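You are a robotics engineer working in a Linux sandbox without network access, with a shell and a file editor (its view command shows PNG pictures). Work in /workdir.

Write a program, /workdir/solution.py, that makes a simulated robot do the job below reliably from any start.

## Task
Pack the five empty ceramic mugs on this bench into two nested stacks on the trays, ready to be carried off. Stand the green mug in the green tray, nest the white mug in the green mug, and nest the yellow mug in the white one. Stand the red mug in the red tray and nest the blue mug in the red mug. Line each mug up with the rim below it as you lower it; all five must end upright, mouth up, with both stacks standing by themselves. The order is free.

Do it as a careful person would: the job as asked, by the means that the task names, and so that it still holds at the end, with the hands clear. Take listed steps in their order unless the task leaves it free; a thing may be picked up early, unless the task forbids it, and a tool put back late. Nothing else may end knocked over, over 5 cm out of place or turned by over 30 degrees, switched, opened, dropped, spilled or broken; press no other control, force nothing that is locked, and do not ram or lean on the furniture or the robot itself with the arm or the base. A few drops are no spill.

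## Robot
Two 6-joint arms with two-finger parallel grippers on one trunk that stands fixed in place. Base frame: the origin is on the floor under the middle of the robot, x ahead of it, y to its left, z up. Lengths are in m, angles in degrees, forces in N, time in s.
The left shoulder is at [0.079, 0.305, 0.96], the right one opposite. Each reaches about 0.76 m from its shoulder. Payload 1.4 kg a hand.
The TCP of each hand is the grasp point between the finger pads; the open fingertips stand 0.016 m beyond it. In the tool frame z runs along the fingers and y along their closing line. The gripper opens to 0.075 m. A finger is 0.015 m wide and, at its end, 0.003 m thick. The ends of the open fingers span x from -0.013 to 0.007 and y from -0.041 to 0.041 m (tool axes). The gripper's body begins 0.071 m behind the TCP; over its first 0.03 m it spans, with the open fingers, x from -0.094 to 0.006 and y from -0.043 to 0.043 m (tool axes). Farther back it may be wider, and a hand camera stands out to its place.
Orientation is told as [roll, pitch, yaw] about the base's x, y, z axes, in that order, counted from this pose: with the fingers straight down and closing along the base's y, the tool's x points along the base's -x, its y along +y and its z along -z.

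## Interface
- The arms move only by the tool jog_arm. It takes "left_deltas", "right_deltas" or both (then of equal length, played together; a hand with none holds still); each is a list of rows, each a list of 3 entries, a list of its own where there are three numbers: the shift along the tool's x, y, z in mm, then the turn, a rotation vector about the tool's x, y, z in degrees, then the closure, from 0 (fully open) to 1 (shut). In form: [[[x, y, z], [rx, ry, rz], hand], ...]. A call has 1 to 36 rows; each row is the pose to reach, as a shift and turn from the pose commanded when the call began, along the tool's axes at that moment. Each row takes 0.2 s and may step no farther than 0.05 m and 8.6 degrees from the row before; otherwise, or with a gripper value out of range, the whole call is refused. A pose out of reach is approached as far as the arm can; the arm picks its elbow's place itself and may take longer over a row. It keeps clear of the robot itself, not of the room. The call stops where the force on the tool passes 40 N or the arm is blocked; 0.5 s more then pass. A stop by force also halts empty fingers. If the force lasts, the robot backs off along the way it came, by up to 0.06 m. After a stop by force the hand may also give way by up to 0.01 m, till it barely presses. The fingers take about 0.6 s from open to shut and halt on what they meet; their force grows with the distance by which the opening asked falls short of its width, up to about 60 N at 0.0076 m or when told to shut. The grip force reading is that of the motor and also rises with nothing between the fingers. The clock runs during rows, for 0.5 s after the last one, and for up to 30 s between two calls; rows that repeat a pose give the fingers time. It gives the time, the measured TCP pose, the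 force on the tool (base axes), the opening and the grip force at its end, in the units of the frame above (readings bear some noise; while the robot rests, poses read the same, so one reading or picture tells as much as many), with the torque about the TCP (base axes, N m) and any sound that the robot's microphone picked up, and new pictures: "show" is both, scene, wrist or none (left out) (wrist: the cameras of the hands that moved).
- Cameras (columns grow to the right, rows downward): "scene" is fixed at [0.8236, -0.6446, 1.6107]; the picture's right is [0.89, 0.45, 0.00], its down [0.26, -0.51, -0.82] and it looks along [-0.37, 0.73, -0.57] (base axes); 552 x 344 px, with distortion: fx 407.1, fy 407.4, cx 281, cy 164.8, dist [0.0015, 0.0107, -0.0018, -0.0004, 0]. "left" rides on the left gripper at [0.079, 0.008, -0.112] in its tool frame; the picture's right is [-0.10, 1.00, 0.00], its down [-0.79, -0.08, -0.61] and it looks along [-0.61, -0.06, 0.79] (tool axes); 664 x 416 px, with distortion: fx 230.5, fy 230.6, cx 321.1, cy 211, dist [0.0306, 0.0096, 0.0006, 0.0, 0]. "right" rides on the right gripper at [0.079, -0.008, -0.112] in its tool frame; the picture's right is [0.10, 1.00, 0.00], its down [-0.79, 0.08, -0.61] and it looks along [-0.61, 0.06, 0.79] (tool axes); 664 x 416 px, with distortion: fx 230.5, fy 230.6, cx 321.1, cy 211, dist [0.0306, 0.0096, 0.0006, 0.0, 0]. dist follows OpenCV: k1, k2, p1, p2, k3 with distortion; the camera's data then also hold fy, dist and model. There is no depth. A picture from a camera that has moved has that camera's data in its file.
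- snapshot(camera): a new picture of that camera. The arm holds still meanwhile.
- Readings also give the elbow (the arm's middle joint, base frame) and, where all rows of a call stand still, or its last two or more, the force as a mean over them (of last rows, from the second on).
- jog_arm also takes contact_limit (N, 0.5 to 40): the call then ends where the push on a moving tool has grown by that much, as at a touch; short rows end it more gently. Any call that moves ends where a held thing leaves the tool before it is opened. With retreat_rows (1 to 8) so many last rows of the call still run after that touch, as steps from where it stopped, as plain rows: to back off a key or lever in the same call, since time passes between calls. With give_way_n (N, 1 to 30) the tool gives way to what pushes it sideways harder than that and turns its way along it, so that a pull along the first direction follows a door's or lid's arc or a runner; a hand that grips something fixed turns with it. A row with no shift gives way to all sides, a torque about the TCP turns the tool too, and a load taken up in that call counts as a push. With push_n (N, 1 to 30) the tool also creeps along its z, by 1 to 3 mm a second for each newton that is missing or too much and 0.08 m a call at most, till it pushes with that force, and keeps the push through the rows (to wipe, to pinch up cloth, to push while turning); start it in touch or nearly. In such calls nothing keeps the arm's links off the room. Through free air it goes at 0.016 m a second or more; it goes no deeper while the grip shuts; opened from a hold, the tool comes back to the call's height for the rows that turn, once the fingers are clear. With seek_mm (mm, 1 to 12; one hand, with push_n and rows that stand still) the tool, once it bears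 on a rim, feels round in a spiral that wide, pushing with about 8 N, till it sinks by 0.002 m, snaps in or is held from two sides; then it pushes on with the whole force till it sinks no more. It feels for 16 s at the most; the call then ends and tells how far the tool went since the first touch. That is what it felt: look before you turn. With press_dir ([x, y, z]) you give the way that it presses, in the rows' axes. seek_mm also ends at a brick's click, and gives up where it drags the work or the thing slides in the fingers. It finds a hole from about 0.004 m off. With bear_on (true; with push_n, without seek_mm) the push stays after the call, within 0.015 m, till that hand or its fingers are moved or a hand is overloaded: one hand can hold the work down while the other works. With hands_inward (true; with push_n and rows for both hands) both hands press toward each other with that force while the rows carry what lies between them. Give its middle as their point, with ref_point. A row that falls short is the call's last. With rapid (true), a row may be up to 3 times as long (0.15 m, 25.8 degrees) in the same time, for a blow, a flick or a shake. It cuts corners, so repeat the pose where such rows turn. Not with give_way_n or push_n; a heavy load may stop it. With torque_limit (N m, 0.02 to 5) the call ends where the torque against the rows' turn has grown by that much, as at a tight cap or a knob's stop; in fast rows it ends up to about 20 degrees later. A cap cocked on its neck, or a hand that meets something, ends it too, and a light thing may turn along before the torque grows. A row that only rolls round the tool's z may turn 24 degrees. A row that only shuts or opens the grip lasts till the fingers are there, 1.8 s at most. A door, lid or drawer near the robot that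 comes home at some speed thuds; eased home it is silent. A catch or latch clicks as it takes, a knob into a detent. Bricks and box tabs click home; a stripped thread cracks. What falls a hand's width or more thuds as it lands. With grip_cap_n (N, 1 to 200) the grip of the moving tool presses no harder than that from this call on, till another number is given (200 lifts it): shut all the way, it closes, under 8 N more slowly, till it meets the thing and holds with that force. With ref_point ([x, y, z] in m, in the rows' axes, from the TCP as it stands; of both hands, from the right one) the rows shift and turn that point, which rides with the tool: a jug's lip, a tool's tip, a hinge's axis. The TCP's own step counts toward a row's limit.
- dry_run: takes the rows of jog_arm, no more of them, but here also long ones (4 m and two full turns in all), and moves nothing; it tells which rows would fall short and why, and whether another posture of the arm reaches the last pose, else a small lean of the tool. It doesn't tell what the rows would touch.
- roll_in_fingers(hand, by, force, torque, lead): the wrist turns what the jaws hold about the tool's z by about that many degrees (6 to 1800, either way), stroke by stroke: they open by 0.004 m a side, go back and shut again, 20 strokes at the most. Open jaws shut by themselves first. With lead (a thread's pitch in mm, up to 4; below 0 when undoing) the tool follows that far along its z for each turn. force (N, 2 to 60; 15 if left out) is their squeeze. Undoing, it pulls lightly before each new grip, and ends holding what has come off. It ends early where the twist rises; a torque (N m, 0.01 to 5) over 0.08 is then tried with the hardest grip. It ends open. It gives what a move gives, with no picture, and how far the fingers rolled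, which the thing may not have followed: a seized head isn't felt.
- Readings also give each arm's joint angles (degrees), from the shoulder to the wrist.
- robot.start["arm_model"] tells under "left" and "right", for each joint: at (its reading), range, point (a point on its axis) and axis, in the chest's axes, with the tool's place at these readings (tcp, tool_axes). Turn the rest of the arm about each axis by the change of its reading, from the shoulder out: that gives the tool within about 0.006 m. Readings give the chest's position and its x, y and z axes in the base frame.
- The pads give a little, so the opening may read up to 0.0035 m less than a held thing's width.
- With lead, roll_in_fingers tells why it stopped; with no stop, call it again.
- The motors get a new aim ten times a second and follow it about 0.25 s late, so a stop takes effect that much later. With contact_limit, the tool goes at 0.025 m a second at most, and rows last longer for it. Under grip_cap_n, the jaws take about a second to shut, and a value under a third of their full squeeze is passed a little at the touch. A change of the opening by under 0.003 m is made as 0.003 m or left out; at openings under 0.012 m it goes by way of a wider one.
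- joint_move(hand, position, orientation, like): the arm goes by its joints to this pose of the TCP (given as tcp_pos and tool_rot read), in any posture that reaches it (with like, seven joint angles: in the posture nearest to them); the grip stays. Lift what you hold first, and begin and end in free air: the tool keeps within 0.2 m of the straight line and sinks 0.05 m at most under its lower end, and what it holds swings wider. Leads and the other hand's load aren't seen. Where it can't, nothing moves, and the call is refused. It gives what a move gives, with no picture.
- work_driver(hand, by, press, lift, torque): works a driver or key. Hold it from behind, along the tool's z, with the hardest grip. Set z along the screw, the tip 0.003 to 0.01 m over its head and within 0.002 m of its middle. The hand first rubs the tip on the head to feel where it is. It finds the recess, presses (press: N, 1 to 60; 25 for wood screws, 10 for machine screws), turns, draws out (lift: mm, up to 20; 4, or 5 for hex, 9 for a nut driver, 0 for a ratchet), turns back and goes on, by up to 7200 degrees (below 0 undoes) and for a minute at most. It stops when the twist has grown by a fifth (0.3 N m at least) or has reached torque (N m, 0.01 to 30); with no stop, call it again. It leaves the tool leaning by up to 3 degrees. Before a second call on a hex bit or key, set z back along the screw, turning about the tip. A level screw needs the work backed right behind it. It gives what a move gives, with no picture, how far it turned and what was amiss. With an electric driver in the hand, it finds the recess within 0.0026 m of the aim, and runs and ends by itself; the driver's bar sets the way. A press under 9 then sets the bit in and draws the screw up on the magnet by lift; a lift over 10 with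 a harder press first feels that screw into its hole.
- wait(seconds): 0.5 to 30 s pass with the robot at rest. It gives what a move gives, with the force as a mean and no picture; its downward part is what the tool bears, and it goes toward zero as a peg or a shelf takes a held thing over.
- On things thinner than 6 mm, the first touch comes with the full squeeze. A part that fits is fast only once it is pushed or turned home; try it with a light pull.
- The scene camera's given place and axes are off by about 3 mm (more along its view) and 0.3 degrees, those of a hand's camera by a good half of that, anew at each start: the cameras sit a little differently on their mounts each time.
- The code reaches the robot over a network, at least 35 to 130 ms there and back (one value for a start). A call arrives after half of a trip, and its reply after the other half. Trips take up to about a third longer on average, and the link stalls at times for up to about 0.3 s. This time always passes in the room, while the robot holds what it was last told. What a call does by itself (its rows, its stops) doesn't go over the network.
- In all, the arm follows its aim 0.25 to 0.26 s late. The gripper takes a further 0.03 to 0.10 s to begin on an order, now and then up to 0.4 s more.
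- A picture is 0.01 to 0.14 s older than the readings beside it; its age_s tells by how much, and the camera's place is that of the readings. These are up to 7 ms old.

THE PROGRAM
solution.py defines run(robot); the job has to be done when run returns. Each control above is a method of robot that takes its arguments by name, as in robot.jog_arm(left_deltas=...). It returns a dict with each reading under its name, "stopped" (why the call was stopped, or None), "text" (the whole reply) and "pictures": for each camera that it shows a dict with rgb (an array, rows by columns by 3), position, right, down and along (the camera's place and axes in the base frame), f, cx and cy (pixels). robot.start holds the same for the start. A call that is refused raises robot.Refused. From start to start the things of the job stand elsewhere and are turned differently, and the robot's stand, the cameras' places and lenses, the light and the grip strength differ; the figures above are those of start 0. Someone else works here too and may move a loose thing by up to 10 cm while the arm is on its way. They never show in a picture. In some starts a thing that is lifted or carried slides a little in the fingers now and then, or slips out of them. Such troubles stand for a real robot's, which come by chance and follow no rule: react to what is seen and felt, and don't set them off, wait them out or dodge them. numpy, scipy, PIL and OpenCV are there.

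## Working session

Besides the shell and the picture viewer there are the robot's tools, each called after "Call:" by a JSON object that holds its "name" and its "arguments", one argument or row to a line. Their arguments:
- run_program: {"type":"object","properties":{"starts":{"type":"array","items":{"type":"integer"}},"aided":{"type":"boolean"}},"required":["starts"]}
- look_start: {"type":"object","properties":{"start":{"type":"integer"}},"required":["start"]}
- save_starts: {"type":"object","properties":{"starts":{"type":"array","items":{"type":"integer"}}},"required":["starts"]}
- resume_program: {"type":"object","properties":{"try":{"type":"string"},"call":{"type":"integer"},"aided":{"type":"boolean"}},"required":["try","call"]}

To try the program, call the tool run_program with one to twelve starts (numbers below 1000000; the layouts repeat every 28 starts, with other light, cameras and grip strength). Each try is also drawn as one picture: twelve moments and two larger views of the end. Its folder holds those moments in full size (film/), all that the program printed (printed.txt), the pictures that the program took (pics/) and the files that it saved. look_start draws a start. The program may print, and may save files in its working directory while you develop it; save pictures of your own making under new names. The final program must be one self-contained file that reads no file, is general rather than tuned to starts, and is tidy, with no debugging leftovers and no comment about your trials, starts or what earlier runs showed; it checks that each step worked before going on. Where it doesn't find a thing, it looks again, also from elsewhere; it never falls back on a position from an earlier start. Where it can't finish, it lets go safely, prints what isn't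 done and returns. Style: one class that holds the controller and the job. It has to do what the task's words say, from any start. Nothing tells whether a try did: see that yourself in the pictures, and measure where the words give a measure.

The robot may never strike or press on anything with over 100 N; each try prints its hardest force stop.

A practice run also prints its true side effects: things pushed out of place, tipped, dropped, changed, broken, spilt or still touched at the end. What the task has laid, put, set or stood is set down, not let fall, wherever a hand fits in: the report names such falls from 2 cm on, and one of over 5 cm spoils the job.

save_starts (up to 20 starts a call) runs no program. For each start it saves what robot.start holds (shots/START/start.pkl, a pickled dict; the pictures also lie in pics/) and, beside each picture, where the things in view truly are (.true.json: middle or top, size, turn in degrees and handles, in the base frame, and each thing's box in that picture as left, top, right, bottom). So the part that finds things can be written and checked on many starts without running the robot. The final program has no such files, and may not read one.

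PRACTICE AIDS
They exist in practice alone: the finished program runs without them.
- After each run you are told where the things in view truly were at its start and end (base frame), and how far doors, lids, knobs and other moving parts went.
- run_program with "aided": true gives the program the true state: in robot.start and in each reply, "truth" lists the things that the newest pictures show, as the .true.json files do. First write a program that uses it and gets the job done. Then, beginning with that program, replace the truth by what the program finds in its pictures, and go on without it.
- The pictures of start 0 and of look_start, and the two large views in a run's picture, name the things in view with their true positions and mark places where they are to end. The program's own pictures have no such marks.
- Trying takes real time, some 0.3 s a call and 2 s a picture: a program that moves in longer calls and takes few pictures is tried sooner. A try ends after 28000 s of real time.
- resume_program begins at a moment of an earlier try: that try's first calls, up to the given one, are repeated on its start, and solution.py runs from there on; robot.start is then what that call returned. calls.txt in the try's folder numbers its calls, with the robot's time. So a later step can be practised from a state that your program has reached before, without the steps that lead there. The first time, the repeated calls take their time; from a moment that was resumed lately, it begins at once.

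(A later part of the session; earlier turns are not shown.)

Call:
{"name": "run_program", "arguments": {
  "starts": [0,1,2,3,5,7,9,11,12,13,21,25],
  "aided": true
}}

```text
start 0: the program ran to its end; ended at 7 s after 7 calls; force stops 0; side effects: none; picture: runs/015_start0/film.png
truly, at the start (base frame, m): mug middle [0.44, 0.273, 0.927], turned -4.0 degrees; passed tray top [0.682, 0.371, 0.883], turned -22.0 degrees; mug middle [0.452, 0.528, 0.927], turned 114.0 degrees; mug middle [0.514, 0.151, 0.927], turned 154.0 degrees; mug middle [0.458, -0.044, 0.927], turned 53.0 degrees; repair tray top [0.745, 0.04, 0.883], turned -7.0 degrees; mug middle [0.665, -0.141, 0.927], turned 86.0 degrees; record bench beige drawer middle [0.555, 0.605, 0.757], slid to 0.0 (shut 0.0, open 0.34); passed tray middle [0.682, 0.371, 0.895], turned -22.0 degrees; record bench black drawer middle [0.555, 0.025, 0.757], slid to 0.0 (shut 0.0, open 0.34)
truly, at the end (base frame, m): mug middle [0.44, 0.273, 0.927], turned -4.0 degrees; passed tray top [0.682, 0.371, 0.883], turned -22.0 degrees; mug middle [0.452, 0.528, 0.927], turned 114.0 degrees; mug middle [0.514, 0.151, 0.927], turned 154.0 degrees; mug middle [0.458, -0.044, 0.927], turned 53.0 degrees; repair tray top [0.745, 0.04, 0.883], turned -7.0 degrees; mug middle [0.665, -0.141, 0.927], turned 86.0 degrees; passed tray middle [0.682, 0.371, 0.895], turned -22.0 degrees; record cleaner pump button middle [0.682, 0.525, 1.014], slid to -0.0 (shut 0.0, open 0.003); record cleaner vacuum switch middle [0.672, 0.585, 1.022], turned to -0.0 degrees (shut 0.0, open 50.0)
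truly, parts that move: record bench beige drawer slides from 0 (shut) to 340 (open) mm: 0 at the start, 0 to 0 on the way, 0 at the end; record bench black drawer slides from 0 (shut) to 340 (open) mm: 0 at the start, 0 to 0 on the way, 0 at the end; record cleaner pump button slides from 0 (shut) to 3 (open) mm: -0 at the start, -0 to -0 on the way, -0 at the end; record cleaner vacuum switch turns from 0 (shut) to 50 (open) degrees: -0 at the start, -0 to -0 on the way, -0 at the end

start 1: the program ran to its end; ended at 9 s after 7 calls; force stops 0; side effects: none; picture: runs/015_start1/film.png
truly, at the start (base frame, m): mug middle [0.463, 0.326, 0.927], turned 110.0 degrees; passed tray top [0.65, 0.192, 0.884], turned 0.0 degrees; mug middle [0.492, 0.468, 0.927], turned -14.0 degrees; mug middle [0.528, 0.052, 0.927], turned 0.0 degrees; mug middle [0.458, -0.215, 0.927], turned 6.0 degrees; repair tray top [0.67, -0.12, 0.883], turned -2.0 degrees; mug middle [0.65, -0.282, 0.927], turned -93.0 degrees; velvet brush middle [0.507, 0.705, 0.896], turned -90.0 degrees; record bench black drawer middle [0.555, -0.175, 0.757], slid to 0.0 (shut 0.0, open 0.34); record bench beige drawer middle [0.555, 0.405, 0.757], slid to 0.0 (shut 0.0, open 0.34); repair tray middle [0.67, -0.12, 0.895], turned -2.0 degrees
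truly, at the end (base frame, m): mug middle [0.463, 0.326, 0.927], turned 110.0 degrees; passed tray top [0.65, 0.192, 0.884], turned 0.0 degrees; mug middle [0.492, 0.468, 0.927], turned -14.0 degrees; mug middle [0.528, 0.052, 0.927], turned 0.0 degrees; mug middle [0.458, -0.215, 0.927], turned 6.0 degrees; repair tray top [0.67, -0.12, 0.883], turned -2.0 degrees; mug middle [0.65, -0.282, 0.927], turned -93.0 degrees; record cleaner vacuum switch middle [0.672, 0.385, 1.022], turned to -0.0 degrees (shut 0.0, open 50.0); record cleaner pump button middle [0.682, 0.325, 1.014], slid to -0.0 (shut 0.0, open 0.003); passed tray middle [0.65, 0.192, 0.896], turned 0.0 degrees; velvet lips middle [0.761, 0.325, 1.034], slid to -0.0 (shut 0.0, open 0.005); record bench beige drawer middle [0.555, 0.405, 0.757], slid to 0.0 (shut 0.0, open 0.34); repair tray middle [0.67, -0.12, 0.895], turned -2.0 degrees; record bench black drawer middle [0.555, -0.175, 0.757], slid to 0.0 (shut 0.0, open 0.34)
truly, parts that move: record bench black drawer slides from 0 (shut) to 340 (open) mm: 0 at the start, 0 to 0 on the way, 0 at the end; record bench beige drawer slides from 0 (shut) to 340 (open) mm: 0 at the start, 0 to 0 on the way, 0 at the end; record cleaner pump button slides from 0 (shut) to 3 (open) mm: -0 at the start, -0 to -0 on the way, -0 at the end; record cleaner vacuum switch turns from 0 (shut) to 50 (open) degrees: -0 at the start, -0 to -0 on the way, -0 at the end; velvet lips slides from 0 (shut) to 5 (open) mm: -0 at the start, -0 to -0 on the way, -0 at the end

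start 2: the program ran to its end; ended at 8 s after 7 calls; force stops 0; side effects: none; picture: runs/015_start2/film.png
truly, at the start (base frame, m): mug middle [0.541, 0.065, 0.927], turned -65.0 degrees; passed tray top [0.806, 0.082, 0.883], turned 0.0 degrees; mug middle [0.615, 0.248, 0.927], turned -6.0 degrees; mug middle [0.617, -0.096, 0.927], turned -175.0 degrees; mug middle [0.533, -0.242, 0.927], turned 103.0 degrees; repair tray top [0.732, -0.253, 0.883], turned 178.0 degrees; mug middle [0.568, -0.467, 0.927], turned 163.0 degrees; record bench beige drawer middle [0.655, 0.405, 0.757], slid to 0.0 (shut 0.0, open 0.34); record bench black drawer middle [0.655, -0.175, 0.757], slid to 0.0 (shut 0.0, open 0.34); repair tray middle [0.732, -0.253, 0.895], turned 178.0 degrees; record cleaner pump button middle [0.782, 0.325, 1.014], slid to -0.0 (shut 0.0, open 0.003)
truly, at the end (base frame, m): mug middle [0.541, 0.065, 0.927], turned -65.0 degrees; passed tray top [0.806, 0.082, 0.883], turned 0.0 degrees; mug middle [0.615, 0.248, 0.927], turned -6.0 degrees; mug middle [0.617, -0.096, 0.927], turned -175.0 degrees; mug middle [0.533, -0.242, 0.927], turned 103.0 degrees; repair tray top [0.732, -0.253, 0.883], turned 178.0 degrees; mug middle [0.568, -0.467, 0.927], turned 163.0 degrees; record cleaner vacuum switch middle [0.772, 0.385, 1.022], turned to -0.0 degrees (shut 0.0, open 50.0)
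truly, parts that move: record bench beige drawer slides from 0 (shut) to 340 (open) mm: 0 at the start, 0 to 0 on the way, 0 at the end; record bench black drawer slides from 0 (shut) to 340 (open) mm: 0 at the start, 0 to 0 on the way, 0 at the end; record cleaner pump button slides from 0 (shut) to 3 (open) mm: -0 at the start, -0 to -0 on the way, -0 at the end; record cleaner vacuum switch turns from 0 (shut) to 50 (open) degrees: -0 at the start, -0 to -0 on the way, -0 at the end

start 3: the program ran to its end; ended at 8 s after 7 calls; force stops 0; side effects: none; picture: runs/015_start3/film.png
truly, at the start (base frame, m): mug middle [0.399, 0.224, 0.927], turned 23.0 degrees; passed tray top [0.699, 0.223, 0.883], turned -96.0 degrees; mug middle [0.507, 0.368, 0.927], turned -53.0 degrees; mug middle [0.437, 0.099, 0.927], turned 18.0 degrees; mug middle [0.474, -0.046, 0.927], turned -73.0 degrees; repair tray top [0.701, -0.036, 0.883], turned 20.0 degrees; mug middle [0.508, -0.218, 0.927], turned 93.0 degrees; record bench beige drawer middle [0.505, 0.655, 0.757], slid to 0.0 (shut 0.0, open 0.34); record bench black drawer middle [0.505, 0.075, 0.757], slid to 0.0 (shut 0.0, open 0.34); record cleaner pump button middle [0.632, 0.575, 1.014], slid to -0.0 (shut 0.0, open 0.003); passed tray middle [0.699, 0.223, 0.895], turned -96.0 degrees
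truly, at the end (base frame, m): mug middle [0.399, 0.224, 0.927], turned 23.0 degrees; passed tray top [0.699, 0.223, 0.883], turned -96.0 degrees; mug middle [0.507, 0.368, 0.927], turned -53.0 degrees; mug middle [0.437, 0.099, 0.927], turned 18.0 degrees; mug middle [0.474, -0.046, 0.927], turned -73.0 degrees; repair tray top [0.701, -0.036, 0.883], turned 20.0 degrees; mug middle [0.508, -0.218, 0.927], turned 93.0 degrees; record cleaner pump button middle [0.632, 0.575, 1.014], slid to -0.0 (shut 0.0, open 0.003); passed tray middle [0.699, 0.223, 0.895], turned -96.0 degrees; record cleaner vacuum switch middle [0.622, 0.635, 1.022], turned to -0.0 degrees (shut 0.0, open 50.0)
truly, parts that move: record bench beige drawer slides from 0 (shut) to 340 (open) mm: 0 at the start, 0 to 0 on the way, 0 at the end; record bench black drawer slides from 0 (shut) to 340 (open) mm: 0 at the start, 0 to 0 on the way, 0 at the end; record cleaner pump button slides from 0 (shut) to 3 (open) mm: -0 at the start, -0 to -0 on the way, -0 at the end; record cleaner vacuum switch turns from 0 (shut) to 50 (open) degrees: -0 at the start, -0 to -0 on the way, -0 at the end

start 5: the program ran to its end; ended at 8 s after 7 calls; force stops 0; side effects: none; picture: runs/015_start5/film.png
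truly, at the start (base frame, m): mug middle [0.553, 0.108, 0.927], turned -78.0 degrees; passed tray top [0.706, 0.14, 0.883], turned -87.0 degrees; mug middle [0.572, 0.351, 0.927], turned -37.0 degrees; mug middle [0.434, -0.018, 0.927], turned -86.0 degrees; mug middle [0.459, -0.168, 0.927], turned -90.0 degrees; repair tray top [0.619, -0.15, 0.883], turned 0.0 degrees; mug middle [0.683, -0.318, 0.927], turned -127.0 degrees; record bench beige drawer middle [0.555, 0.405, 0.757], slid to 0.0 (shut 0.0, open 0.34); record bench black drawer middle [0.555, -0.175, 0.757], slid to 0.0 (shut 0.0, open 0.34); repair tray middle [0.619, -0.15, 0.895], turned 0.0 degrees; record cleaner pump button middle [0.682, 0.325, 1.014], slid to -0.0 (shut 0.0, open 0.003); passed tray middle [0.706, 0.14, 0.895], turned -87.0 degrees
truly, at the end (base frame, m): mug middle [0.553, 0.108, 0.927], turned -78.0 degrees; passed tray top [0.706, 0.14, 0.883], turned -87.0 degrees; mug middle [0.572, 0.351, 0.927], turned -37.0 degrees; mug middle [0.434, -0.018, 0.927], turned -86.0 degrees; mug middle [0.459, -0.168, 0.927], turned -90.0 degrees; repair tray top [0.619, -0.15, 0.883], turned 0.0 degrees; mug middle [0.683, -0.318, 0.927], turned -127.0 degrees; record cleaner vacuum switch middle [0.672, 0.385, 1.022], turned to -0.0 degrees (shut 0.0, open 50.0); record cleaner pump button middle [0.682, 0.325, 1.014], slid to -0.0 (shut 0.0, open 0.003); repair tray middle [0.619, -0.15, 0.895], turned 0.0 degrees; velvet lips middle [0.761, 0.325, 1.034], slid to -0.0 (shut 0.0, open 0.005); record bench beige drawer middle [0.555, 0.405, 0.757], slid to 0.0 (shut 0.0, open 0.34); record bench black drawer middle [0.555, -0.175, 0.757], slid to 0.0 (shut 0.0, open 0.34)
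truly, parts that move: record bench beige drawer slides from 0 (shut) to 340 (open) mm: 0 at the start, 0 to 0 on the way, 0 at the end; record bench black drawer slides from 0 (shut) to 340 (open) mm: 0 at the start, 0 to 0 on the way, 0 at the end; record cleaner pump button slides from 0 (shut) to 3 (open) mm: -0 at the start, -0 to -0 on the way, -0 at the end; velvet lips slides from 0 (shut) to 5 (open) mm: -0 at the start, -0 to -0 on the way, -0 at the end; record cleaner vacuum switch turns from 0 (shut) to 50 (open) degrees: -0 at the start, -0 to -0 on the way, -0 at the end

start 7: the program ran to its end; ended at 7 s after 7 calls; force stops 0; side effects: none; picture: runs/015_start7/film.png
truly, at the start (base frame, m): mug middle [0.46, 0.165, 0.927], turned 79.0 degrees; passed tray top [0.666, 0.128, 0.883], turned 179.0 degrees; mug middle [0.587, 0.313, 0.927], turned -78.0 degrees; mug middle [0.452, 0.009, 0.927], turned -65.0 degrees; mug middle [0.453, -0.135, 0.927], turned 167.0 degrees; repair tray top [0.681, -0.061, 0.883], turned -176.0 degrees; mug middle [0.649, -0.422, 0.927], turned 16.0 degrees; record bench beige drawer middle [0.555, 0.455, 0.757], slid to 0.0 (shut 0.0, open 0.34); record bench black drawer middle [0.555, -0.125, 0.757], slid to 0.0 (shut 0.0, open 0.34); passed tray middle [0.666, 0.128, 0.895], turned 179.0 degrees; record cleaner pump button middle [0.682, 0.375, 1.014], slid to -0.0 (shut 0.0, open 0.003); repair tray middle [0.681, -0.061, 0.895], turned -176.0 degrees
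truly, at the end (base frame, m): mug middle [0.46, 0.165, 0.927], turned 79.0 degrees; passed tray top [0.666, 0.128, 0.883], turned 179.0 degrees; mug middle [0.587, 0.313, 0.927], turned -78.0 degrees; mug middle [0.452, 0.009, 0.927], turned -65.0 degrees; mug middle [0.453, -0.135, 0.927], turned 167.0 degrees; repair tray top [0.681, -0.061, 0.883], turned -176.0 degrees; mug middle [0.649, -0.422, 0.927], turned 16.0 degrees; record cleaner pump button middle [0.682, 0.375, 1.014], slid to -0.0 (shut 0.0, open 0.003); record cleaner vacuum switch middle [0.672, 0.435, 1.022], turned to -0.0 degrees (shut 0.0, open 50.0); velvet lips middle [0.761, 0.375, 1.034], slid to -0.0 (shut 0.0, open 0.005); passed tray middle [0.666, 0.128, 0.895], turned 179.0 degrees
truly, parts that move: record bench beige drawer slides from 0 (shut) to 340 (open) mm: 0 at the start, 0 to 0 on the way, 0 at the end; record bench black drawer slides from 0 (shut) to 340 (open) mm: 0 at the start, 0 to 0 on the way, 0 at the end; record cleaner pump button slides from 0 (shut) to 3 (open) mm: -0 at the start, -0 to -0 on the way, -0 at the end; record cleaner vacuum switch turns from 0 (shut) to 50 (open) degrees: -0 at the start, -0 to -0 on the way, -0 at the end; velvet lips slides from 0 (shut) to 5 (open) mm: -0 at the start, -0 to -0 on the way, -0 at the end

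start 9: the program ran to its end; ended at 8 s after 7 calls; force stops 0; side effects: none; picture: runs/015_start9/film.png
truly, at the start (base frame, m): mug middle [0.432, 0.247, 0.927], turned 160.0 degrees; passed tray top [0.703, 0.272, 0.883], turned 75.0 degrees; mug middle [0.507, 0.524, 0.927], turned -162.0 degrees; mug middle [0.406, 0.076, 0.927], turned -95.0 degrees; mug middle [0.399, -0.131, 0.927], turned -100.0 degrees; repair tray top [0.732, -0.094, 0.883], turned -174.0 degrees; mug middle [0.484, -0.314, 0.927], turned -143.0 degrees; record bench beige drawer middle [0.505, 0.555, 0.757], slid to 0.0 (shut 0.0, open 0.34); record bench black drawer middle [0.505, -0.025, 0.757], slid to 0.0 (shut 0.0, open 0.34); record cleaner pump button middle [0.632, 0.475, 1.014], slid to -0.0 (shut 0.0, open 0.003); passed tray middle [0.703, 0.272, 0.895], turned 75.0 degrees
truly, at the end (base frame, m): mug middle [0.432, 0.247, 0.927], turned 160.0 degrees; passed tray top [0.703, 0.272, 0.883], turned 75.0 degrees; mug middle [0.507, 0.524, 0.927], turned -162.0 degrees; mug middle [0.406, 0.076, 0.927], turned -95.0 degrees; mug middle [0.399, -0.131, 0.927], turned -100.0 degrees; repair tray top [0.732, -0.094, 0.883], turned -174.0 degrees; mug middle [0.484, -0.314, 0.927], turned -143.0 degrees; record cleaner pump button middle [0.632, 0.475, 1.014], slid to -0.0 (shut 0.0, open 0.003); record cleaner vacuum switch middle [0.622, 0.535, 1.022], turned to -0.0 degrees (shut 0.0, open 50.0); velvet lips middle [0.711, 0.475, 1.034], slid to -0.0 (shut 0.0, open 0.005); passed tray middle [0.703, 0.272, 0.895], turned 75.0 degrees; suction wand middle [0.75, 0.476, 1.043], turned to 0.0 degrees (shut 0.0, open 85.0)
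truly, parts that move: record bench beige drawer slides from 0 (shut) to 340 (open) mm: 0 at the start, 0 to 0 on the way, 0 at the end; record bench black drawer slides from 0 (shut) to 340 (open) mm: 0 at the start, 0 to 0 on the way, 0 at the end; record cleaner pump button slides from 0 (shut) to 3 (open) mm: -0 at the start, -0 to -0 on the way, -0 at the end; suction wand turns from 0 (shut) to 85 (open) degrees: 0 at the start, 0 to 0 on the way, 0 at the end; record cleaner vacuum switch turns from 0 (shut) to 50 (open) degrees: -0 at the start, -0 to -0 on the way, -0 at the end; velvet lips slides from 0 (shut) to 5 (open) mm: -0 at the start, -0 to -0 on the way, -0 at the end

start 11: the program ran to its end; ended at 8 s after 7 calls; force stops 0; side effects: none; picture: runs/015_start11/film.png
truly, at the start (base frame, m): mug middle [0.435, 0.028, 0.927], turned 90.0 degrees; passed tray top [0.595, 0.03, 0.883], turned 0.0 degrees; mug middle [0.482, 0.29, 0.927], turned 57.0 degrees; mug middle [0.499, -0.11, 0.927], turned 3.0 degrees; mug middle [0.435, -0.268, 0.927], turned -90.0 degrees; repair tray top [0.67, -0.271, 0.883], turned -5.0 degrees; mug middle [0.604, -0.434, 0.927], turned 26.0 degrees; record bench beige drawer middle [0.555, 0.305, 0.757], slid to 0.0 (shut 0.0, open 0.34); record bench black drawer middle [0.555, -0.275, 0.757], slid to 0.0 (shut 0.0, open 0.34); velvet brush middle [0.507, 0.605, 0.896], turned -90.0 degrees; repair tray middle [0.67, -0.271, 0.895], turned -5.0 degrees; passed tray middle [0.595, 0.03, 0.895], turned 0.0 degrees; record cleaner pump button middle [0.682, 0.225, 1.014], slid to -0.0 (shut 0.0, open 0.003)
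truly, at the end (base frame, m): mug middle [0.435, 0.028, 0.927], turned 90.0 degrees; passed tray top [0.595, 0.03, 0.883], turned 0.0 degrees; mug middle [0.482, 0.29, 0.927], turned 57.0 degrees; mug middle [0.499, -0.11, 0.927], turned 3.0 degrees; mug middle [0.435, -0.268, 0.927], turned -90.0 degrees; repair tray top [0.67, -0.271, 0.883], turned -5.0 degrees; mug middle [0.604, -0.434, 0.927], turned 26.0 degrees; record cleaner vacuum switch middle [0.672, 0.285, 1.022], turned to -0.0 degrees (shut 0.0, open 50.0); record cleaner pump button middle [0.682, 0.225, 1.014], slid to -0.0 (shut 0.0, open 0.003); repair tray middle [0.67, -0.271, 0.895], turned -5.0 degrees; velvet brush middle [0.507, 0.605, 0.896], turned -90.0 degrees; record bench beige drawer middle [0.555, 0.305, 0.757], slid to 0.0 (shut 0.0, open 0.34); record cleaner motor switch middle [0.672, 0.555, 1.022], turned to -0.0 degrees (shut 0.0, open 50.0); record bench black drawer middle [0.555, -0.275, 0.757], slid to 0.0 (shut 0.0, open 0.34); velvet lips middle [0.761, 0.225, 1.034], slid to -0.0 (shut 0.0, open 0.005); passed tray middle [0.595, 0.03, 0.895], turned 0.0 degrees
truly, parts that move: record bench beige drawer slides from 0 (shut) to 340 (open) mm: 0 at the start, 0 to 0 on the way, 0 at the end; record bench black drawer slides from 0 (shut) to 340 (open) mm: 0 at the start, 0 to 0 on the way, 0 at the end; record cleaner pump button slides from 0 (shut) to 3 (open) mm: -0 at the start, -0 to -0 on the way, -0 at the end; record cleaner vacuum switch turns from 0 (shut) to 50 (open) degrees: -0 at the start, -0 to -0 on the way, -0 at the end; record cleaner motor switch turns from 0 (shut) to 50 (open) degrees: -0 at the start, -0 to -0 on the way, -0 at the end; velvet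 lips slides from 0 (shut) to 5 (open) mm: -0 at the start, -0 to -0 on the way, -0 at the end

start 12: the program ran to its end; ended at 7 s after 7 calls; force stops 0; side effects: none; picture: runs/015_start12/film.png
truly, at the start (base frame, m): mug middle [0.535, 0.228, 0.927], turned 90.0 degrees; passed tray top [0.695, 0.23, 0.883], turned 0.0 degrees; mug middle [0.621, 0.516, 0.927], turned -96.0 degrees; mug middle [0.57, 0.076, 0.927], turned 175.0 degrees; mug middle [0.603, -0.101, 0.927], turned 64.0 degrees; repair tray top [0.777, 0.004, 0.883], turned 82.0 degrees; mug middle [0.534, -0.34, 0.927], turned -80.0 degrees; passed tray middle [0.695, 0.23, 0.895], turned 0.0 degrees; record bench beige drawer middle [0.655, 0.505, 0.757], slid to 0.0 (shut 0.0, open 0.34); record cleaner pump button middle [0.782, 0.425, 1.014], slid to -0.0 (shut 0.0, open 0.003); record bench black drawer middle [0.655, -0.075, 0.757], slid to 0.0 (shut 0.0, open 0.34); record cleaner vacuum switch middle [0.772, 0.485, 1.022], turned to -0.0 degrees (shut 0.0, open 50.0)
truly, at the end (base frame, m): mug middle [0.535, 0.228, 0.927], turned 90.0 degrees; passed tray top [0.695, 0.23, 0.883], turned 0.0 degrees; mug middle [0.621, 0.516, 0.927], turned -96.0 degrees; mug middle [0.57, 0.076, 0.927], turned 175.0 degrees; mug middle [0.603, -0.101, 0.927], turned 64.0 degrees; repair tray top [0.777, 0.004, 0.883], turned 82.0 degrees; mug middle [0.534, -0.34, 0.927], turned -80.0 degrees; passed tray middle [0.695, 0.23, 0.895], turned 0.0 degrees
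truly, parts that move: record bench beige drawer slides from 0 (shut) to 340 (open) mm: 0 at the start, 0 to 0 on the way, 0 at the end; record cleaner pump button slides from 0 (shut) to 3 (open) mm: -0 at the start, -0 to -0 on the way, -0 at the end; record bench black drawer slides from 0 (shut) to 340 (open) mm: 0 at the start, 0 to 0 on the way, 0 at the end; record cleaner vacuum switch turns from 0 (shut) to 50 (open) degrees: -0 at the start, -0 to -0 on the way, -0 at the end

start 13: the program ran to its end; ended at 8 s after 7 calls; force stops 0; side effects: none; picture: runs/015_start13/film.png
truly, at the start (base frame, m): mug middle [0.385, 0.299, 0.927], turned 76.0 degrees; passed tray top [0.672, 0.092, 0.883], turned -172.0 degrees; mug middle [0.581, 0.369, 0.927], turned 151.0 degrees; mug middle [0.47, 0.05, 0.927], turned 3.0 degrees; mug middle [0.382, -0.21, 0.927], turned -77.0 degrees; repair tray top [0.6, -0.108, 0.883], turned 0.0 degrees; mug middle [0.681, -0.29, 0.927], turned 45.0 degrees; record cleaner pump button middle [0.632, 0.475, 1.014], slid to -0.0 (shut 0.0, open 0.003); record bench beige drawer middle [0.505, 0.555, 0.757], slid to 0.0 (shut 0.0, open 0.34); repair tray middle [0.6, -0.108, 0.895], turned 0.0 degrees; record bench black drawer middle [0.505, -0.025, 0.757], slid to 0.0 (shut 0.0, open 0.34)
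truly, at the end (base frame, m): mug middle [0.385, 0.299, 0.927], turned 76.0 degrees; passed tray top [0.672, 0.092, 0.883], turned -172.0 degrees; mug middle [0.581, 0.369, 0.927], turned 151.0 degrees; mug middle [0.47, 0.05, 0.927], turned 3.0 degrees; mug middle [0.382, -0.21, 0.927], turned -77.0 degrees; repair tray top [0.6, -0.108, 0.883], turned 0.0 degrees; mug middle [0.681, -0.29, 0.927], turned 45.0 degrees; record cleaner pump button middle [0.632, 0.475, 1.014], slid to -0.0 (shut 0.0, open 0.003); record cleaner vacuum switch middle [0.622, 0.535, 1.022], turned to -0.0 degrees (shut 0.0, open 50.0); repair tray middle [0.6, -0.108, 0.895], turned 0.0 degrees; velvet lips middle [0.711, 0.475, 1.034], slid to -0.0 (shut 0.0, open 0.005); suction wand middle [0.75, 0.476, 1.043], turned to 0.0 degrees (shut 0.0, open 85.0)
truly, parts that move: record cleaner pump button slides from 0 (shut) to 3 (open) mm: -0 at the start, -0 to -0 on the way, -0 at the end; record bench beige drawer slides from 0 (shut) to 340 (open) mm: 0 at the start, 0 to 0 on the way, 0 at the end; record bench black drawer slides from 0 (shut) to 340 (open) mm: 0 at the start, 0 to 0 on the way, 0 at the end; suction wand turns from 0 (shut) to 85 (open) degrees: 0 at the start, 0 to 0 on the way, 0 at the end; record cleaner vacuum switch turns from 0 (shut) to 50 (open) degrees: -0 at the start, -0 to -0 on the way, -0 at the end; velvet lips slides from 0 (shut) to 5 (open) mm: -0 at the start, -0 to -0 on the way, -0 at the end

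start 21: the program ran to its end; ended at 8 s after 7 calls; force stops 0; side effects: none; picture: runs/015_start21/film.png
truly, at the start (base frame, m): mug middle [0.45, 0.12, 0.927], turned -94.0 degrees; passed tray top [0.613, 0.201, 0.884], turned 94.0 degrees; mug middle [0.526, 0.439, 0.927], turned 122.0 degrees; mug middle [0.478, 0.001, 0.927], turned 0.0 degrees; mug middle [0.403, -0.168, 0.927], turned -109.0 degrees; repair tray top [0.705, -0.118, 0.883], turned -98.0 degrees; mug middle [0.543, -0.35, 0.927], turned 19.0 degrees; record bench beige drawer middle [0.505, 0.455, 0.757], slid to 0.0 (shut 0.0, open 0.34); record bench black drawer middle [0.505, -0.125, 0.757], slid to 0.0 (shut 0.0, open 0.34); passed tray middle [0.613, 0.201, 0.896], turned 94.0 degrees; record cleaner pump button middle [0.632, 0.375, 1.014], slid to -0.0 (shut 0.0, open 0.003); repair tray middle [0.705, -0.118, 0.895], turned -98.0 degrees
truly, at the end (base frame, m): mug middle [0.45, 0.12, 0.927], turned -94.0 degrees; passed tray top [0.613, 0.201, 0.884], turned 94.0 degrees; mug middle [0.526, 0.439, 0.927], turned 122.0 degrees; mug middle [0.478, 0.001, 0.927], turned 0.0 degrees; mug middle [0.403, -0.168, 0.927], turned -109.0 degrees; repair tray top [0.705, -0.118, 0.883], turned -98.0 degrees; mug middle [0.543, -0.35, 0.927], turned 19.0 degrees; record cleaner pump button middle [0.632, 0.375, 1.014], slid to -0.0 (shut 0.0, open 0.003); record cleaner vacuum switch middle [0.622, 0.435, 1.022], turned to -0.0 degrees (shut 0.0, open 50.0); passed tray middle [0.613, 0.201, 0.896], turned 94.0 degrees; velvet lips middle [0.711, 0.375, 1.034], slid to -0.0 (shut 0.0, open 0.005); suction wand middle [0.75, 0.376, 1.043], turned to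 0.0 degrees (shut 0.0, open 85.0); record bench beige drawer middle [0.505, 0.455, 0.757], slid to 0.0 (shut 0.0, open 0.34); record bench black drawer middle [0.505, -0.125, 0.757], slid to 0.0 (shut 0.0, open 0.34)
truly, parts that move: record bench beige drawer slides from 0 (shut) to 340 (open) mm: 0 at the start, 0 to 0 on the way, 0 at the end; record bench black drawer slides from 0 (shut) to 340 (open) mm: 0 at the start, 0 to 0 on the way, 0 at the end; record cleaner pump button slides from 0 (shut) to 3 (open) mm: -0 at the start, -0 to -0 on the way, -0 at the end; suction wand turns from 0 (shut) to 85 (open) degrees: 0 at the start, 0 to 0 on the way, 0 at the end; record cleaner vacuum switch turns from 0 (shut) to 50 (open) degrees: -0 at the start, -0 to -0 on the way, -0 at the end; velvet lips slides from 0 (shut) to 5 (open) mm: -0 at the start, -0 to -0 on the way, -0 at the end

start 25: the program ran to its end; ended at 7 s after 7 calls; force stops 0; side effects: none; picture: runs/015_start25/film.png
truly, at the start (base frame, m): mug middle [0.408, 0.136, 0.927], turned 129.0 degrees; passed tray top [0.6, 0.143, 0.884], turned 0.0 degrees; mug middle [0.529, 0.453, 0.927], turned 120.0 degrees; mug middle [0.478, 0.003, 0.927], turned 0.0 degrees; mug middle [0.429, -0.125, 0.927], turned 78.0 degrees; repair tray top [0.676, -0.135, 0.883], turned 93.0 degrees; mug middle [0.587, -0.374, 0.927], turned -17.0 degrees; record bench beige drawer middle [0.505, 0.355, 0.757], slid to 0.0 (shut 0.0, open 0.34); record bench black drawer middle [0.505, -0.225, 0.757], slid to 0.0 (shut 0.0, open 0.34); passed tray middle [0.6, 0.143, 0.896], turned 0.0 degrees; record cleaner pump button middle [0.632, 0.275, 1.014], slid to -0.0 (shut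 0.0, open 0.003); velvet brush middle [0.457, 0.655, 0.896], turned -90.0 degrees; repair tray middle [0.676, -0.135, 0.895], turned 93.0 degrees; velvet lips middle [0.711, 0.275, 1.034], slid to -0.0 (shut 0.0, open 0.005)
truly, at the end (base frame, m): mug middle [0.408, 0.136, 0.927], turned 129.0 degrees; passed tray top [0.6, 0.143, 0.884], turned 0.0 degrees; mug middle [0.529, 0.453, 0.927], turned 120.0 degrees; mug middle [0.478, 0.003, 0.927], turned 0.0 degrees; mug middle [0.429, -0.125, 0.927], turned 78.0 degrees; repair tray top [0.676, -0.135, 0.883], turned 93.0 degrees; mug middle [0.587, -0.374, 0.927], turned -17.0 degrees; record cleaner vacuum switch middle [0.622, 0.335, 1.022], turned to -0.0 degrees (shut 0.0, open 50.0); record cleaner pump button middle [0.632, 0.275, 1.014], slid to -0.0 (shut 0.0, open 0.003); velvet lips middle [0.711, 0.275, 1.034], slid to -0.0 (shut 0.0, open 0.005); passed tray middle [0.6, 0.143, 0.896], turned 0.0 degrees; record bench black drawer middle [0.505, -0.225, 0.757], slid to 0.0 (shut 0.0, open 0.34); record bench beige drawer middle [0.505, 0.355, 0.757], slid to 0.0 (shut 0.0, open 0.34); suction wand middle [0.75, 0.276, 1.043], turned to 0.0 degrees (shut 0.0, open 85.0); record cleaner motor switch middle [0.622, 0.605, 1.022], turned to -0.0 degrees (shut 0.0, open 50.0); repair tray middle [0.676, -0.135, 0.895], turned 93.0 degrees
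truly, parts that move: record bench beige drawer slides from 0 (shut) to 340 (open) mm: 0 at the start, 0 to 0 on the way, 0 at the end; record bench black drawer slides from 0 (shut) to 340 (open) mm: 0 at the start, 0 to 0 on the way, 0 at the end; record cleaner pump button slides from 0 (shut) to 3 (open) mm: -0 at the start, -0 to -0 on the way, -0 at the end; velvet lips slides from 0 (shut) to 5 (open) mm: -0 at the start, -0 to -0 on the way, -0 at the end; suction wand turns from 0 (shut) to 85 (open) degrees: 0 at the start, 0 to 0 on the way, 0 at the end; record cleaner vacuum switch turns from 0 (shut) to 50 (open) degrees: -0 at the start, -0 to -0 on the way, -0 at the end; record cleaner motor switch turns from 0 (shut) to 50 (open) degrees: -0 at the start, -0 to -0 on the way, -0 at the end
```

```bash
cd /workdir; ls runs | tail -n 12
```

```text
015_start0
015_start1
015_start11
015_start12
015_start13
015_start2
015_start21
015_start25
015_start3
015_start5
015_start7
015_start9
```

```bash
cd /workdir; ls -la . src dev; wc -l src/*.py; cat src/a_geometry.py
```

```text
.:
total 84
drwxr-xr-x  8 agent agent  4096 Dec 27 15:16 .
drwxr-xr-x 22 root  root   4096 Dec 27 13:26 ..
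drwxr-xr-x  2 agent agent  4096 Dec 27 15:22 dev
drwxr-xr-x  2 agent agent  4096 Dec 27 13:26 pics
drwxr-xr-x 31 agent agent  4096 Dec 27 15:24 runs
drwxr-xr-x 30 agent agent  4096 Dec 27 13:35 shots
-rw-r--r--  1 agent agent 52765 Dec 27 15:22 solution.py
drwxr-xr-x  2 agent agent  4096 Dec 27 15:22 src
drwxr-xr-x  3 agent agent  4096 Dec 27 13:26 start0

dev:
total 165680
drwxr-xr-x 2 agent agent      4096 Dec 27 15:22 .
drwxr-xr-x 8 agent agent      4096 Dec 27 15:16 ..
-rw-r--r-- 1 agent agent      2853 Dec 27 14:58 base.py
-rw-r--r-- 1 agent agent       997 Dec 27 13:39 e1.py
-rw-r--r-- 1 agent agent      2053 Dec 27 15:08 e10.py
-rw-r--r-- 1 agent agent      1796 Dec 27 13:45 e2.py
-rw-r--r-- 1 agent agent       599 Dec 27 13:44 e3.py
-rw-r--r-- 1 agent agent      1841 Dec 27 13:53 e4.py
-rw-r--r-- 1 agent agent      1899 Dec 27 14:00 e5.py
-rw-r--r-- 1 agent agent      2000 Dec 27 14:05 e6.py
-rw-r--r-- 1 agent agent       577 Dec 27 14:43 e7.py
-rw-r--r-- 1 agent agent      2050 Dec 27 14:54 e8.py
-rw-r--r-- 1 agent agent      2350 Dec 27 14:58 e9.py
-rw-r--r-- 1 agent agent 159433588 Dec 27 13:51 fit.pkl
-rw-r--r-- 1 agent agent       541 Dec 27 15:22 hook_survey.py
-rw-r--r-- 1 agent agent      2908 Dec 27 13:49 kin.py
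-rw-r--r-- 1 agent agent      2774 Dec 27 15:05 lay.py
-rw-r--r-- 1 agent agent   2406404 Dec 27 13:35 m0.png
-rw-r--r-- 1 agent agent   2483841 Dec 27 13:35 m18.png
-rw-r--r-- 1 agent agent    308496 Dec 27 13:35 m27.png
-rw-r--r-- 1 agent agent   2424857 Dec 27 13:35 m9.png
-rw-r--r-- 1 agent agent      3449 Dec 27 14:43 model.py
-rw-r--r-- 1 agent agent      1095 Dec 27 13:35 mont.py
-rw-r--r-- 1 agent agent     51174 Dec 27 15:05 s.png
-rw-r--r-- 1 agent agent       823 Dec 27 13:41 sheet.py
-rw-r--r-- 1 agent agent      3192 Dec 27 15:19 sim.py
-rw-r--r-- 1 agent agent      2094 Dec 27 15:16 t.py
-rw-r--r-- 1 agent agent      9941 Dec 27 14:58 vis0.py
-rw-r--r-- 1 agent agent   2421671 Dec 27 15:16 z.png
-rw-r--r-- 1 agent agent       537 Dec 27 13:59 z.py

src:
total 68
drwxr-xr-x 2 agent agent  4096 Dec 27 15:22 .
drwxr-xr-x 8 agent agent  4096 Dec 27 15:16 ..
-rw-r--r-- 1 agent agent 10838 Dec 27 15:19 a_geometry.py
-rw-r--r-- 1 agent agent 12630 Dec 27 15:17 b_vision.py
-rw-r--r-- 1 agent agent 17413 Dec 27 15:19 c_packer.py
-rw-r--r-- 1 agent agent 11343 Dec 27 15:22 d_look.py
  267 src/a_geometry.py
  234 src/b_vision.py
  332 src/c_packer.py
  208 src/d_look.py
 1041 total
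"""Packs five mugs into two nested stacks on their trays.

The trays lie beyond the reach of a hand that points down, so each mug is carried by its handle,
with the hand pitched forward; a mug whose handle faces the wrong way is first turned by its rim.
The cameras find the things, measure how far each hand truly is from its readings, and line a
held mug up with the rim below it.

Lengths are in metres, angles in degrees. A pose is a 4 x 4 matrix in the base frame; most helpers
also take whole arrays of them. A mug's pose lies in the middle of its foot, with x to the handle.
"""
from itertools import product
from types import SimpleNamespace as Record

import cv2
import numpy as np
from scipy.spatial.transform import Rotation

# The job: each arm builds one stack, bottom first, in the tray of the bottom mug's colour.
STACKS = {'left': ('green', 'white', 'yellow'), 'right': ('red', 'blue')}

# The things.
BENCH = 0.88
MUG_HEIGHT, RIM_RADIUS, FOOT_RADIUS = 0.095, 0.0392, 0.0373
SEAT_DEPTH = 0.004
HANDLE = np.array([(0.047, 0, 0.081), (0.054, 0, 0.082), (0.062, 0, 0.079), (0.069, 0, 0.071),
                   (0.073, 0, 0.060), (0.071, 0, 0.047), (0.066, 0, 0.037), (0.059, 0, 0.027),
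                   (0.050, 0, 0.020)])
TRAY_HALF, TRAY_HEIGHT, TRAY_FLOOR, TRAY_WALL = np.array([0.11, 0.08]), 0.03, 0.003, 0.006
MACHINE_HEIGHT = 0.19

# The hand, in the tool's axes. A finger is a wedge with sections (z, least x, thickness).
FINGER = np.array([(0.017, -0.013, 0.003), (-0.012, -0.038, 0.008), (-0.068, -0.094, 0.026)])
PALM = np.array(list(product((-0.094, 0.006), (-0.047, 0.047), (-0.09, -0.068))))
CAMERA = np.array([0.084, 0, -0.118])
FULL_OPENING, OPEN = 0.075, 0.042
SOFTNESS = np.array([1.7, 1.8, 3.6, 14, 14, 14])  # joints' sag per metre of a mug's lever

X, Y, UP = np.eye(3)
DOWNWARD = np.diag([-1.0, 1.0, -1.0])


# ---------------------------------------------------------------- geometry

def length(vectors):
    return np.linalg.norm(vectors, axis=-1)


def unit(vectors):
    return vectors / (length(vectors)[..., None] + 1e-12)


def ramp(values, zero, one):
    return np.clip((values - zero) / (one - zero), 0, 1)


def wrap(angles):
    return (angles + 180) % 360 - 180


def heading(vectors):
    return np.degrees(np.arctan2(vectors[..., 1], vectors[..., 0]))


def toward(angles):
    angles = np.radians(angles)
    return np.stack([np.cos(angles), np.sin(angles), 0 * angles], -1)


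def turn(axis, angles=1.0):
    """Rotation matrices about an axis, by the angles times the axis' length."""
    vectors = np.radians(np.asarray(angles, float)[..., None] * axis)
    size = length(vectors)[..., None, None]
    skew = np.cross(np.eye(3), unit(vectors)[..., None, :])
    return np.eye(3) + np.sin(size) * skew + (1 - np.cos(size)) * skew @ skew


def turn_vector(matrices):
    return Rotation.from_matrix(matrices).as_rotvec(degrees=True)


def frame(position=np.zeros(3), axes=np.eye(3)):
    position = np.asarray(position, float)
    poses = np.zeros(np.broadcast_shapes(position.shape[:-1], axes.shape[:-2]) + (4, 4))
    poses[..., :3, :3], poses[..., :3, 3], poses[..., 3, 3] = axes, position, 1
    return poses


def upright(position, yaw):
    return frame(position, turn(UP, yaw))


def pitched(position, azimuth, pitch):
    """Tool poses with the closing line level and the fingers pitched from straight down."""
    return frame(position, turn(UP, azimuth) @ turn(-Y, pitch) @ DOWNWARD)


def origin(poses):
    return poses[..., :3, 3]


def yaw_of(poses):
    return heading(poses[..., :3, 0])


def tilt_of(poses):
    return np.degrees(np.arccos(np.clip(poses[..., 2, 2], -1, 1)))


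def shifted(poses, shift):
    return frame(shift) @ poses


def to_world(poses, points):
    return points @ np.swapaxes(poses[..., :3, :3], -1, -2) + origin(poses)[..., None, :]


def to_local(pose, points):
    return (points - origin(pose)) @ pose[:3, :3]


def grid(*ranges):
    """All combinations of the values, as one flat array for each range."""
    return [values.ravel() for values in np.meshgrid(*ranges, indexing='ij')]


def ring(radius, height, angles):
    return radius * toward(np.asarray(angles, float)) + height * UP


def outside(*excess):
    """Signed distance from a box-like solid, given how far a point lies beyond each face pair."""
    return (np.sqrt(sum(np.maximum(e, 0) ** 2 for e in excess))
            + np.minimum(np.maximum.reduce(excess), 0))


def gap_to_body(pose, points):
    x, y, z = np.moveaxis(to_local(pose, points), -1, 0)
    return outside(np.hypot(x, y) - RIM_RADIUS, abs(z - MUG_HEIGHT / 2) - MUG_HEIGHT / 2)


def gap_to_handle(pose, points):
    x, y, z = np.moveaxis(to_local(pose, points), -1, 0)
    return outside(abs(x - 0.057) - 0.02, abs(y) - 0.007, abs(z - 0.051) - 0.035)


def gap_to_walls(pose, points):
    x, y, z = np.moveaxis(to_local(pose, points), -1, 0)
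    across = outside(abs(x) - TRAY_HALF[0], abs(y) - TRAY_HALF[1])
    return outside(abs(across + TRAY_WALL / 2) - TRAY_WALL / 2, z - TRAY_HEIGHT)


MUG_SKIN = np.vstack([ring(RIM_RADIUS, z, np.arange(0, 360, 30)) for z in (0, 0.045, MUG_HEIGHT)]
                     + [(HANDLE - 0.05 * UP) * 1.07 + 0.05 * UP + y * Y for y in (-0.007, 0.007)])


# ---------------------------------------------------------------- the arms

def make_arm(name, model, chest):
    """Lengths and limits of one arm, from the robot's own model of it."""
    points, angles = np.array(model['point']) + chest, np.array(model['at'])
    tcp, axes = np.array(model['tcp']) + chest, np.array(model['tool_axes'])
    forearm = points[4] - points[3]
    arm = Record(
        name=name, moving=[0, 1, 3, 4, 5, 6], zero=np.array([0, 0, 0, 0, 90, 0]),
        base=np.array([*points[0, :2], points[1, 2]]), offset=length((points[1] - points[0])[:2]),
        upper=length(points[3] - points[1]), fore=length(forearm),
        crank=angles[1] + angles[3] - np.degrees(np.arccos(unit(forearm)[2])),
        link=abs((points[5] - points[4]) @ np.cross(model['axis'][4], model['axis'][5])),
        hand=np.array([(tcp - points[6]) @ axes[0], 0, (tcp - points[5]) @ axes[2]]))
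    signs = np.array([-1, 1, 1, 1, -1, -1] if name == 'left' else [1] * 6)
    limits = (np.array(model['range'])[arm.moving] - arm.zero[:, None]) * signs[:, None]
    arm.low, arm.high = limits.min(1), limits.max(1)
    return arm


def linkage(arm, joints):
    """Shoulder, elbow, wrist, the hand's pivot and the tool's pose at these joint angles."""
    yaw, lean, bend, nod, swing, roll = np.moveaxis(joints, -1, 0)

    def along(angle):
        angle = np.radians(angle)[..., None]
        return np.sin(angle) * toward(yaw) + np.cos(angle) * UP

    shoulder = arm.base + arm.offset * toward(yaw)
    elbow = shoulder + arm.upper * along(lean)
    wrist = elbow + arm.fore * along(lean + bend - arm.crank)
    pivot = wrist + arm.link * along(lean + bend + nod)
    axes = (turn(UP, yaw) @ turn(Y, lean + bend + nod - 180) @ turn(-X, swing) @ DOWNWARD
            @ turn(UP, roll))
    return shoulder, elbow, wrist, pivot, frame(pivot + axes @ arm.hand, axes)


def tool_pose(arm, joints):
    return linkage(arm, joints)[-1]


def solve(arm, poses):
    """Joint angles for tool poses; beyond its reach the arm comes out stretched."""
    axes = poses[..., :3, :3]
    pivot = origin(poses) - axes @ arm.hand - arm.base
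    yaw = heading(pivot)
    ahead, aside = ((toward(a)[..., None, :] @ axes)[..., 0, :] for a in (yaw, yaw + 90))
    pitch = np.arctan2(ahead[..., 2], axes[..., 2, 2]) % (2 * np.pi)
    swing = -np.arcsin(np.clip(aside[..., 2], -1, 1))
    roll = np.arctan2(aside[..., 0], aside[..., 1])
    out = length(pivot[..., :2]) - arm.offset - arm.link * np.sin(pitch)
    rise = pivot[..., 2] - arm.link * np.cos(pitch)
    cosine = (out ** 2 + rise ** 2 - arm.upper ** 2 - arm.fore ** 2) / (2 * arm.upper * arm.fore)
    fold = np.arccos(np.clip(cosine, -1, 1))
    lean = np.arctan2(out, rise) - np.arctan2(arm.fore * np.sin(fold),
                                              arm.upper + arm.fore * np.cos(fold))
    bend = fold + np.radians(arm.crank)
    return np.degrees(np.stack([np.radians(yaw), lean, bend, pitch - lean - bend, swing, roll], -1))


def slack(arm, poses):
    """How many degrees the poses leave to the nearest joint limit or to a stretched elbow."""
    joints = solve(arm, poses)
    return np.minimum(np.minimum(joints - arm.low, arm.high - joints).min(-1) - 4,
                      (joints[..., 2] - arm.crank - 14) / 2)


def sag(arm, joints, centre):
    """How far the joints give under a mug whose centre lies there in the tool's axes."""
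    nudged = tool_pose(arm, joints[..., None, :] + 0.01 * np.eye(7, 6))
    heights = to_world(nudged, centre[None])[..., 0, 2]
    return -SOFTNESS * np.degrees(heights[..., :6] - heights[..., 6:]) / 0.01


def finger_corners(opening, sections):
    return np.array([[[(x, side * (opening / 2 + y), z) for x in (back, 0.006) for y in (0, thick)]
                      for z, back, thick in sections] for side in (-1, 1)])


def rods(arm, joints):
    """The arm, from the shoulder to the hand's camera, as rods: one end, other end, radius."""
    shoulder, elbow, wrist, pivot, pose = linkage(arm, joints)
    side = toward(joints[..., 0] + 90)
    crank = elbow + 0.06 * np.cross(unit(wrist - elbow), side) + 0.015 * unit(wrist - elbow)
    crest = pivot + 0.07 * np.cross(unit(pivot - wrist), side) - 0.012 * unit(pivot - wrist)
    motor, stem, camera = np.moveaxis(
        to_world(pose, np.array([(-0.044, 0, -0.11), (-0.02, 0, -0.125), CAMERA])), -2, 0)
    return [(shoulder, elbow, 0.04), (elbow, crank, 0.04), (crank, wrist, 0.038),
            (wrist, pivot, 0.035), (pivot, crest, 0.038), (pivot, motor, 0.034),
            (stem, camera, 0.007), (camera, camera, 0.017)]


def arm_skin(arm, joints, opening):
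    """Balls (centres, radii) that fill the hand and the forearm."""
    heights = np.linspace(FINGER[-1, 0], FINGER[0, 0], 6)
    corners = finger_corners(opening, np.stack(
        [np.interp(heights, FINGER[::-1, 0], column) for column in FINGER[::-1].T], 1))
    middles = (corners[:, :, 1] + corners[:, :, 3]) / 2
    hand = np.vstack([corners.reshape(-1, 3), middles.reshape(-1, 3), PALM])
    centres, radii = [to_world(tool_pose(arm, joints), hand)], [np.zeros(len(hand))]
    shares = np.linspace(0, 1, 4)[:, None]
    for start, end, radius in rods(arm, joints)[2:]:
        centres.append(start[..., None, :] + shares * (end - start)[..., None, :])
        radii.append(np.full(len(shares), radius))
    return np.concatenate(centres, -2), np.concatenate(radii)


def gap_to_rod(start, end, radius, points):
    share = np.clip((points - start) @ (end - start) / (length(end - start) ** 2 + 1e-9), 0, 1)
    return length(points - start - share[..., None] * (end - start)) - radius
```

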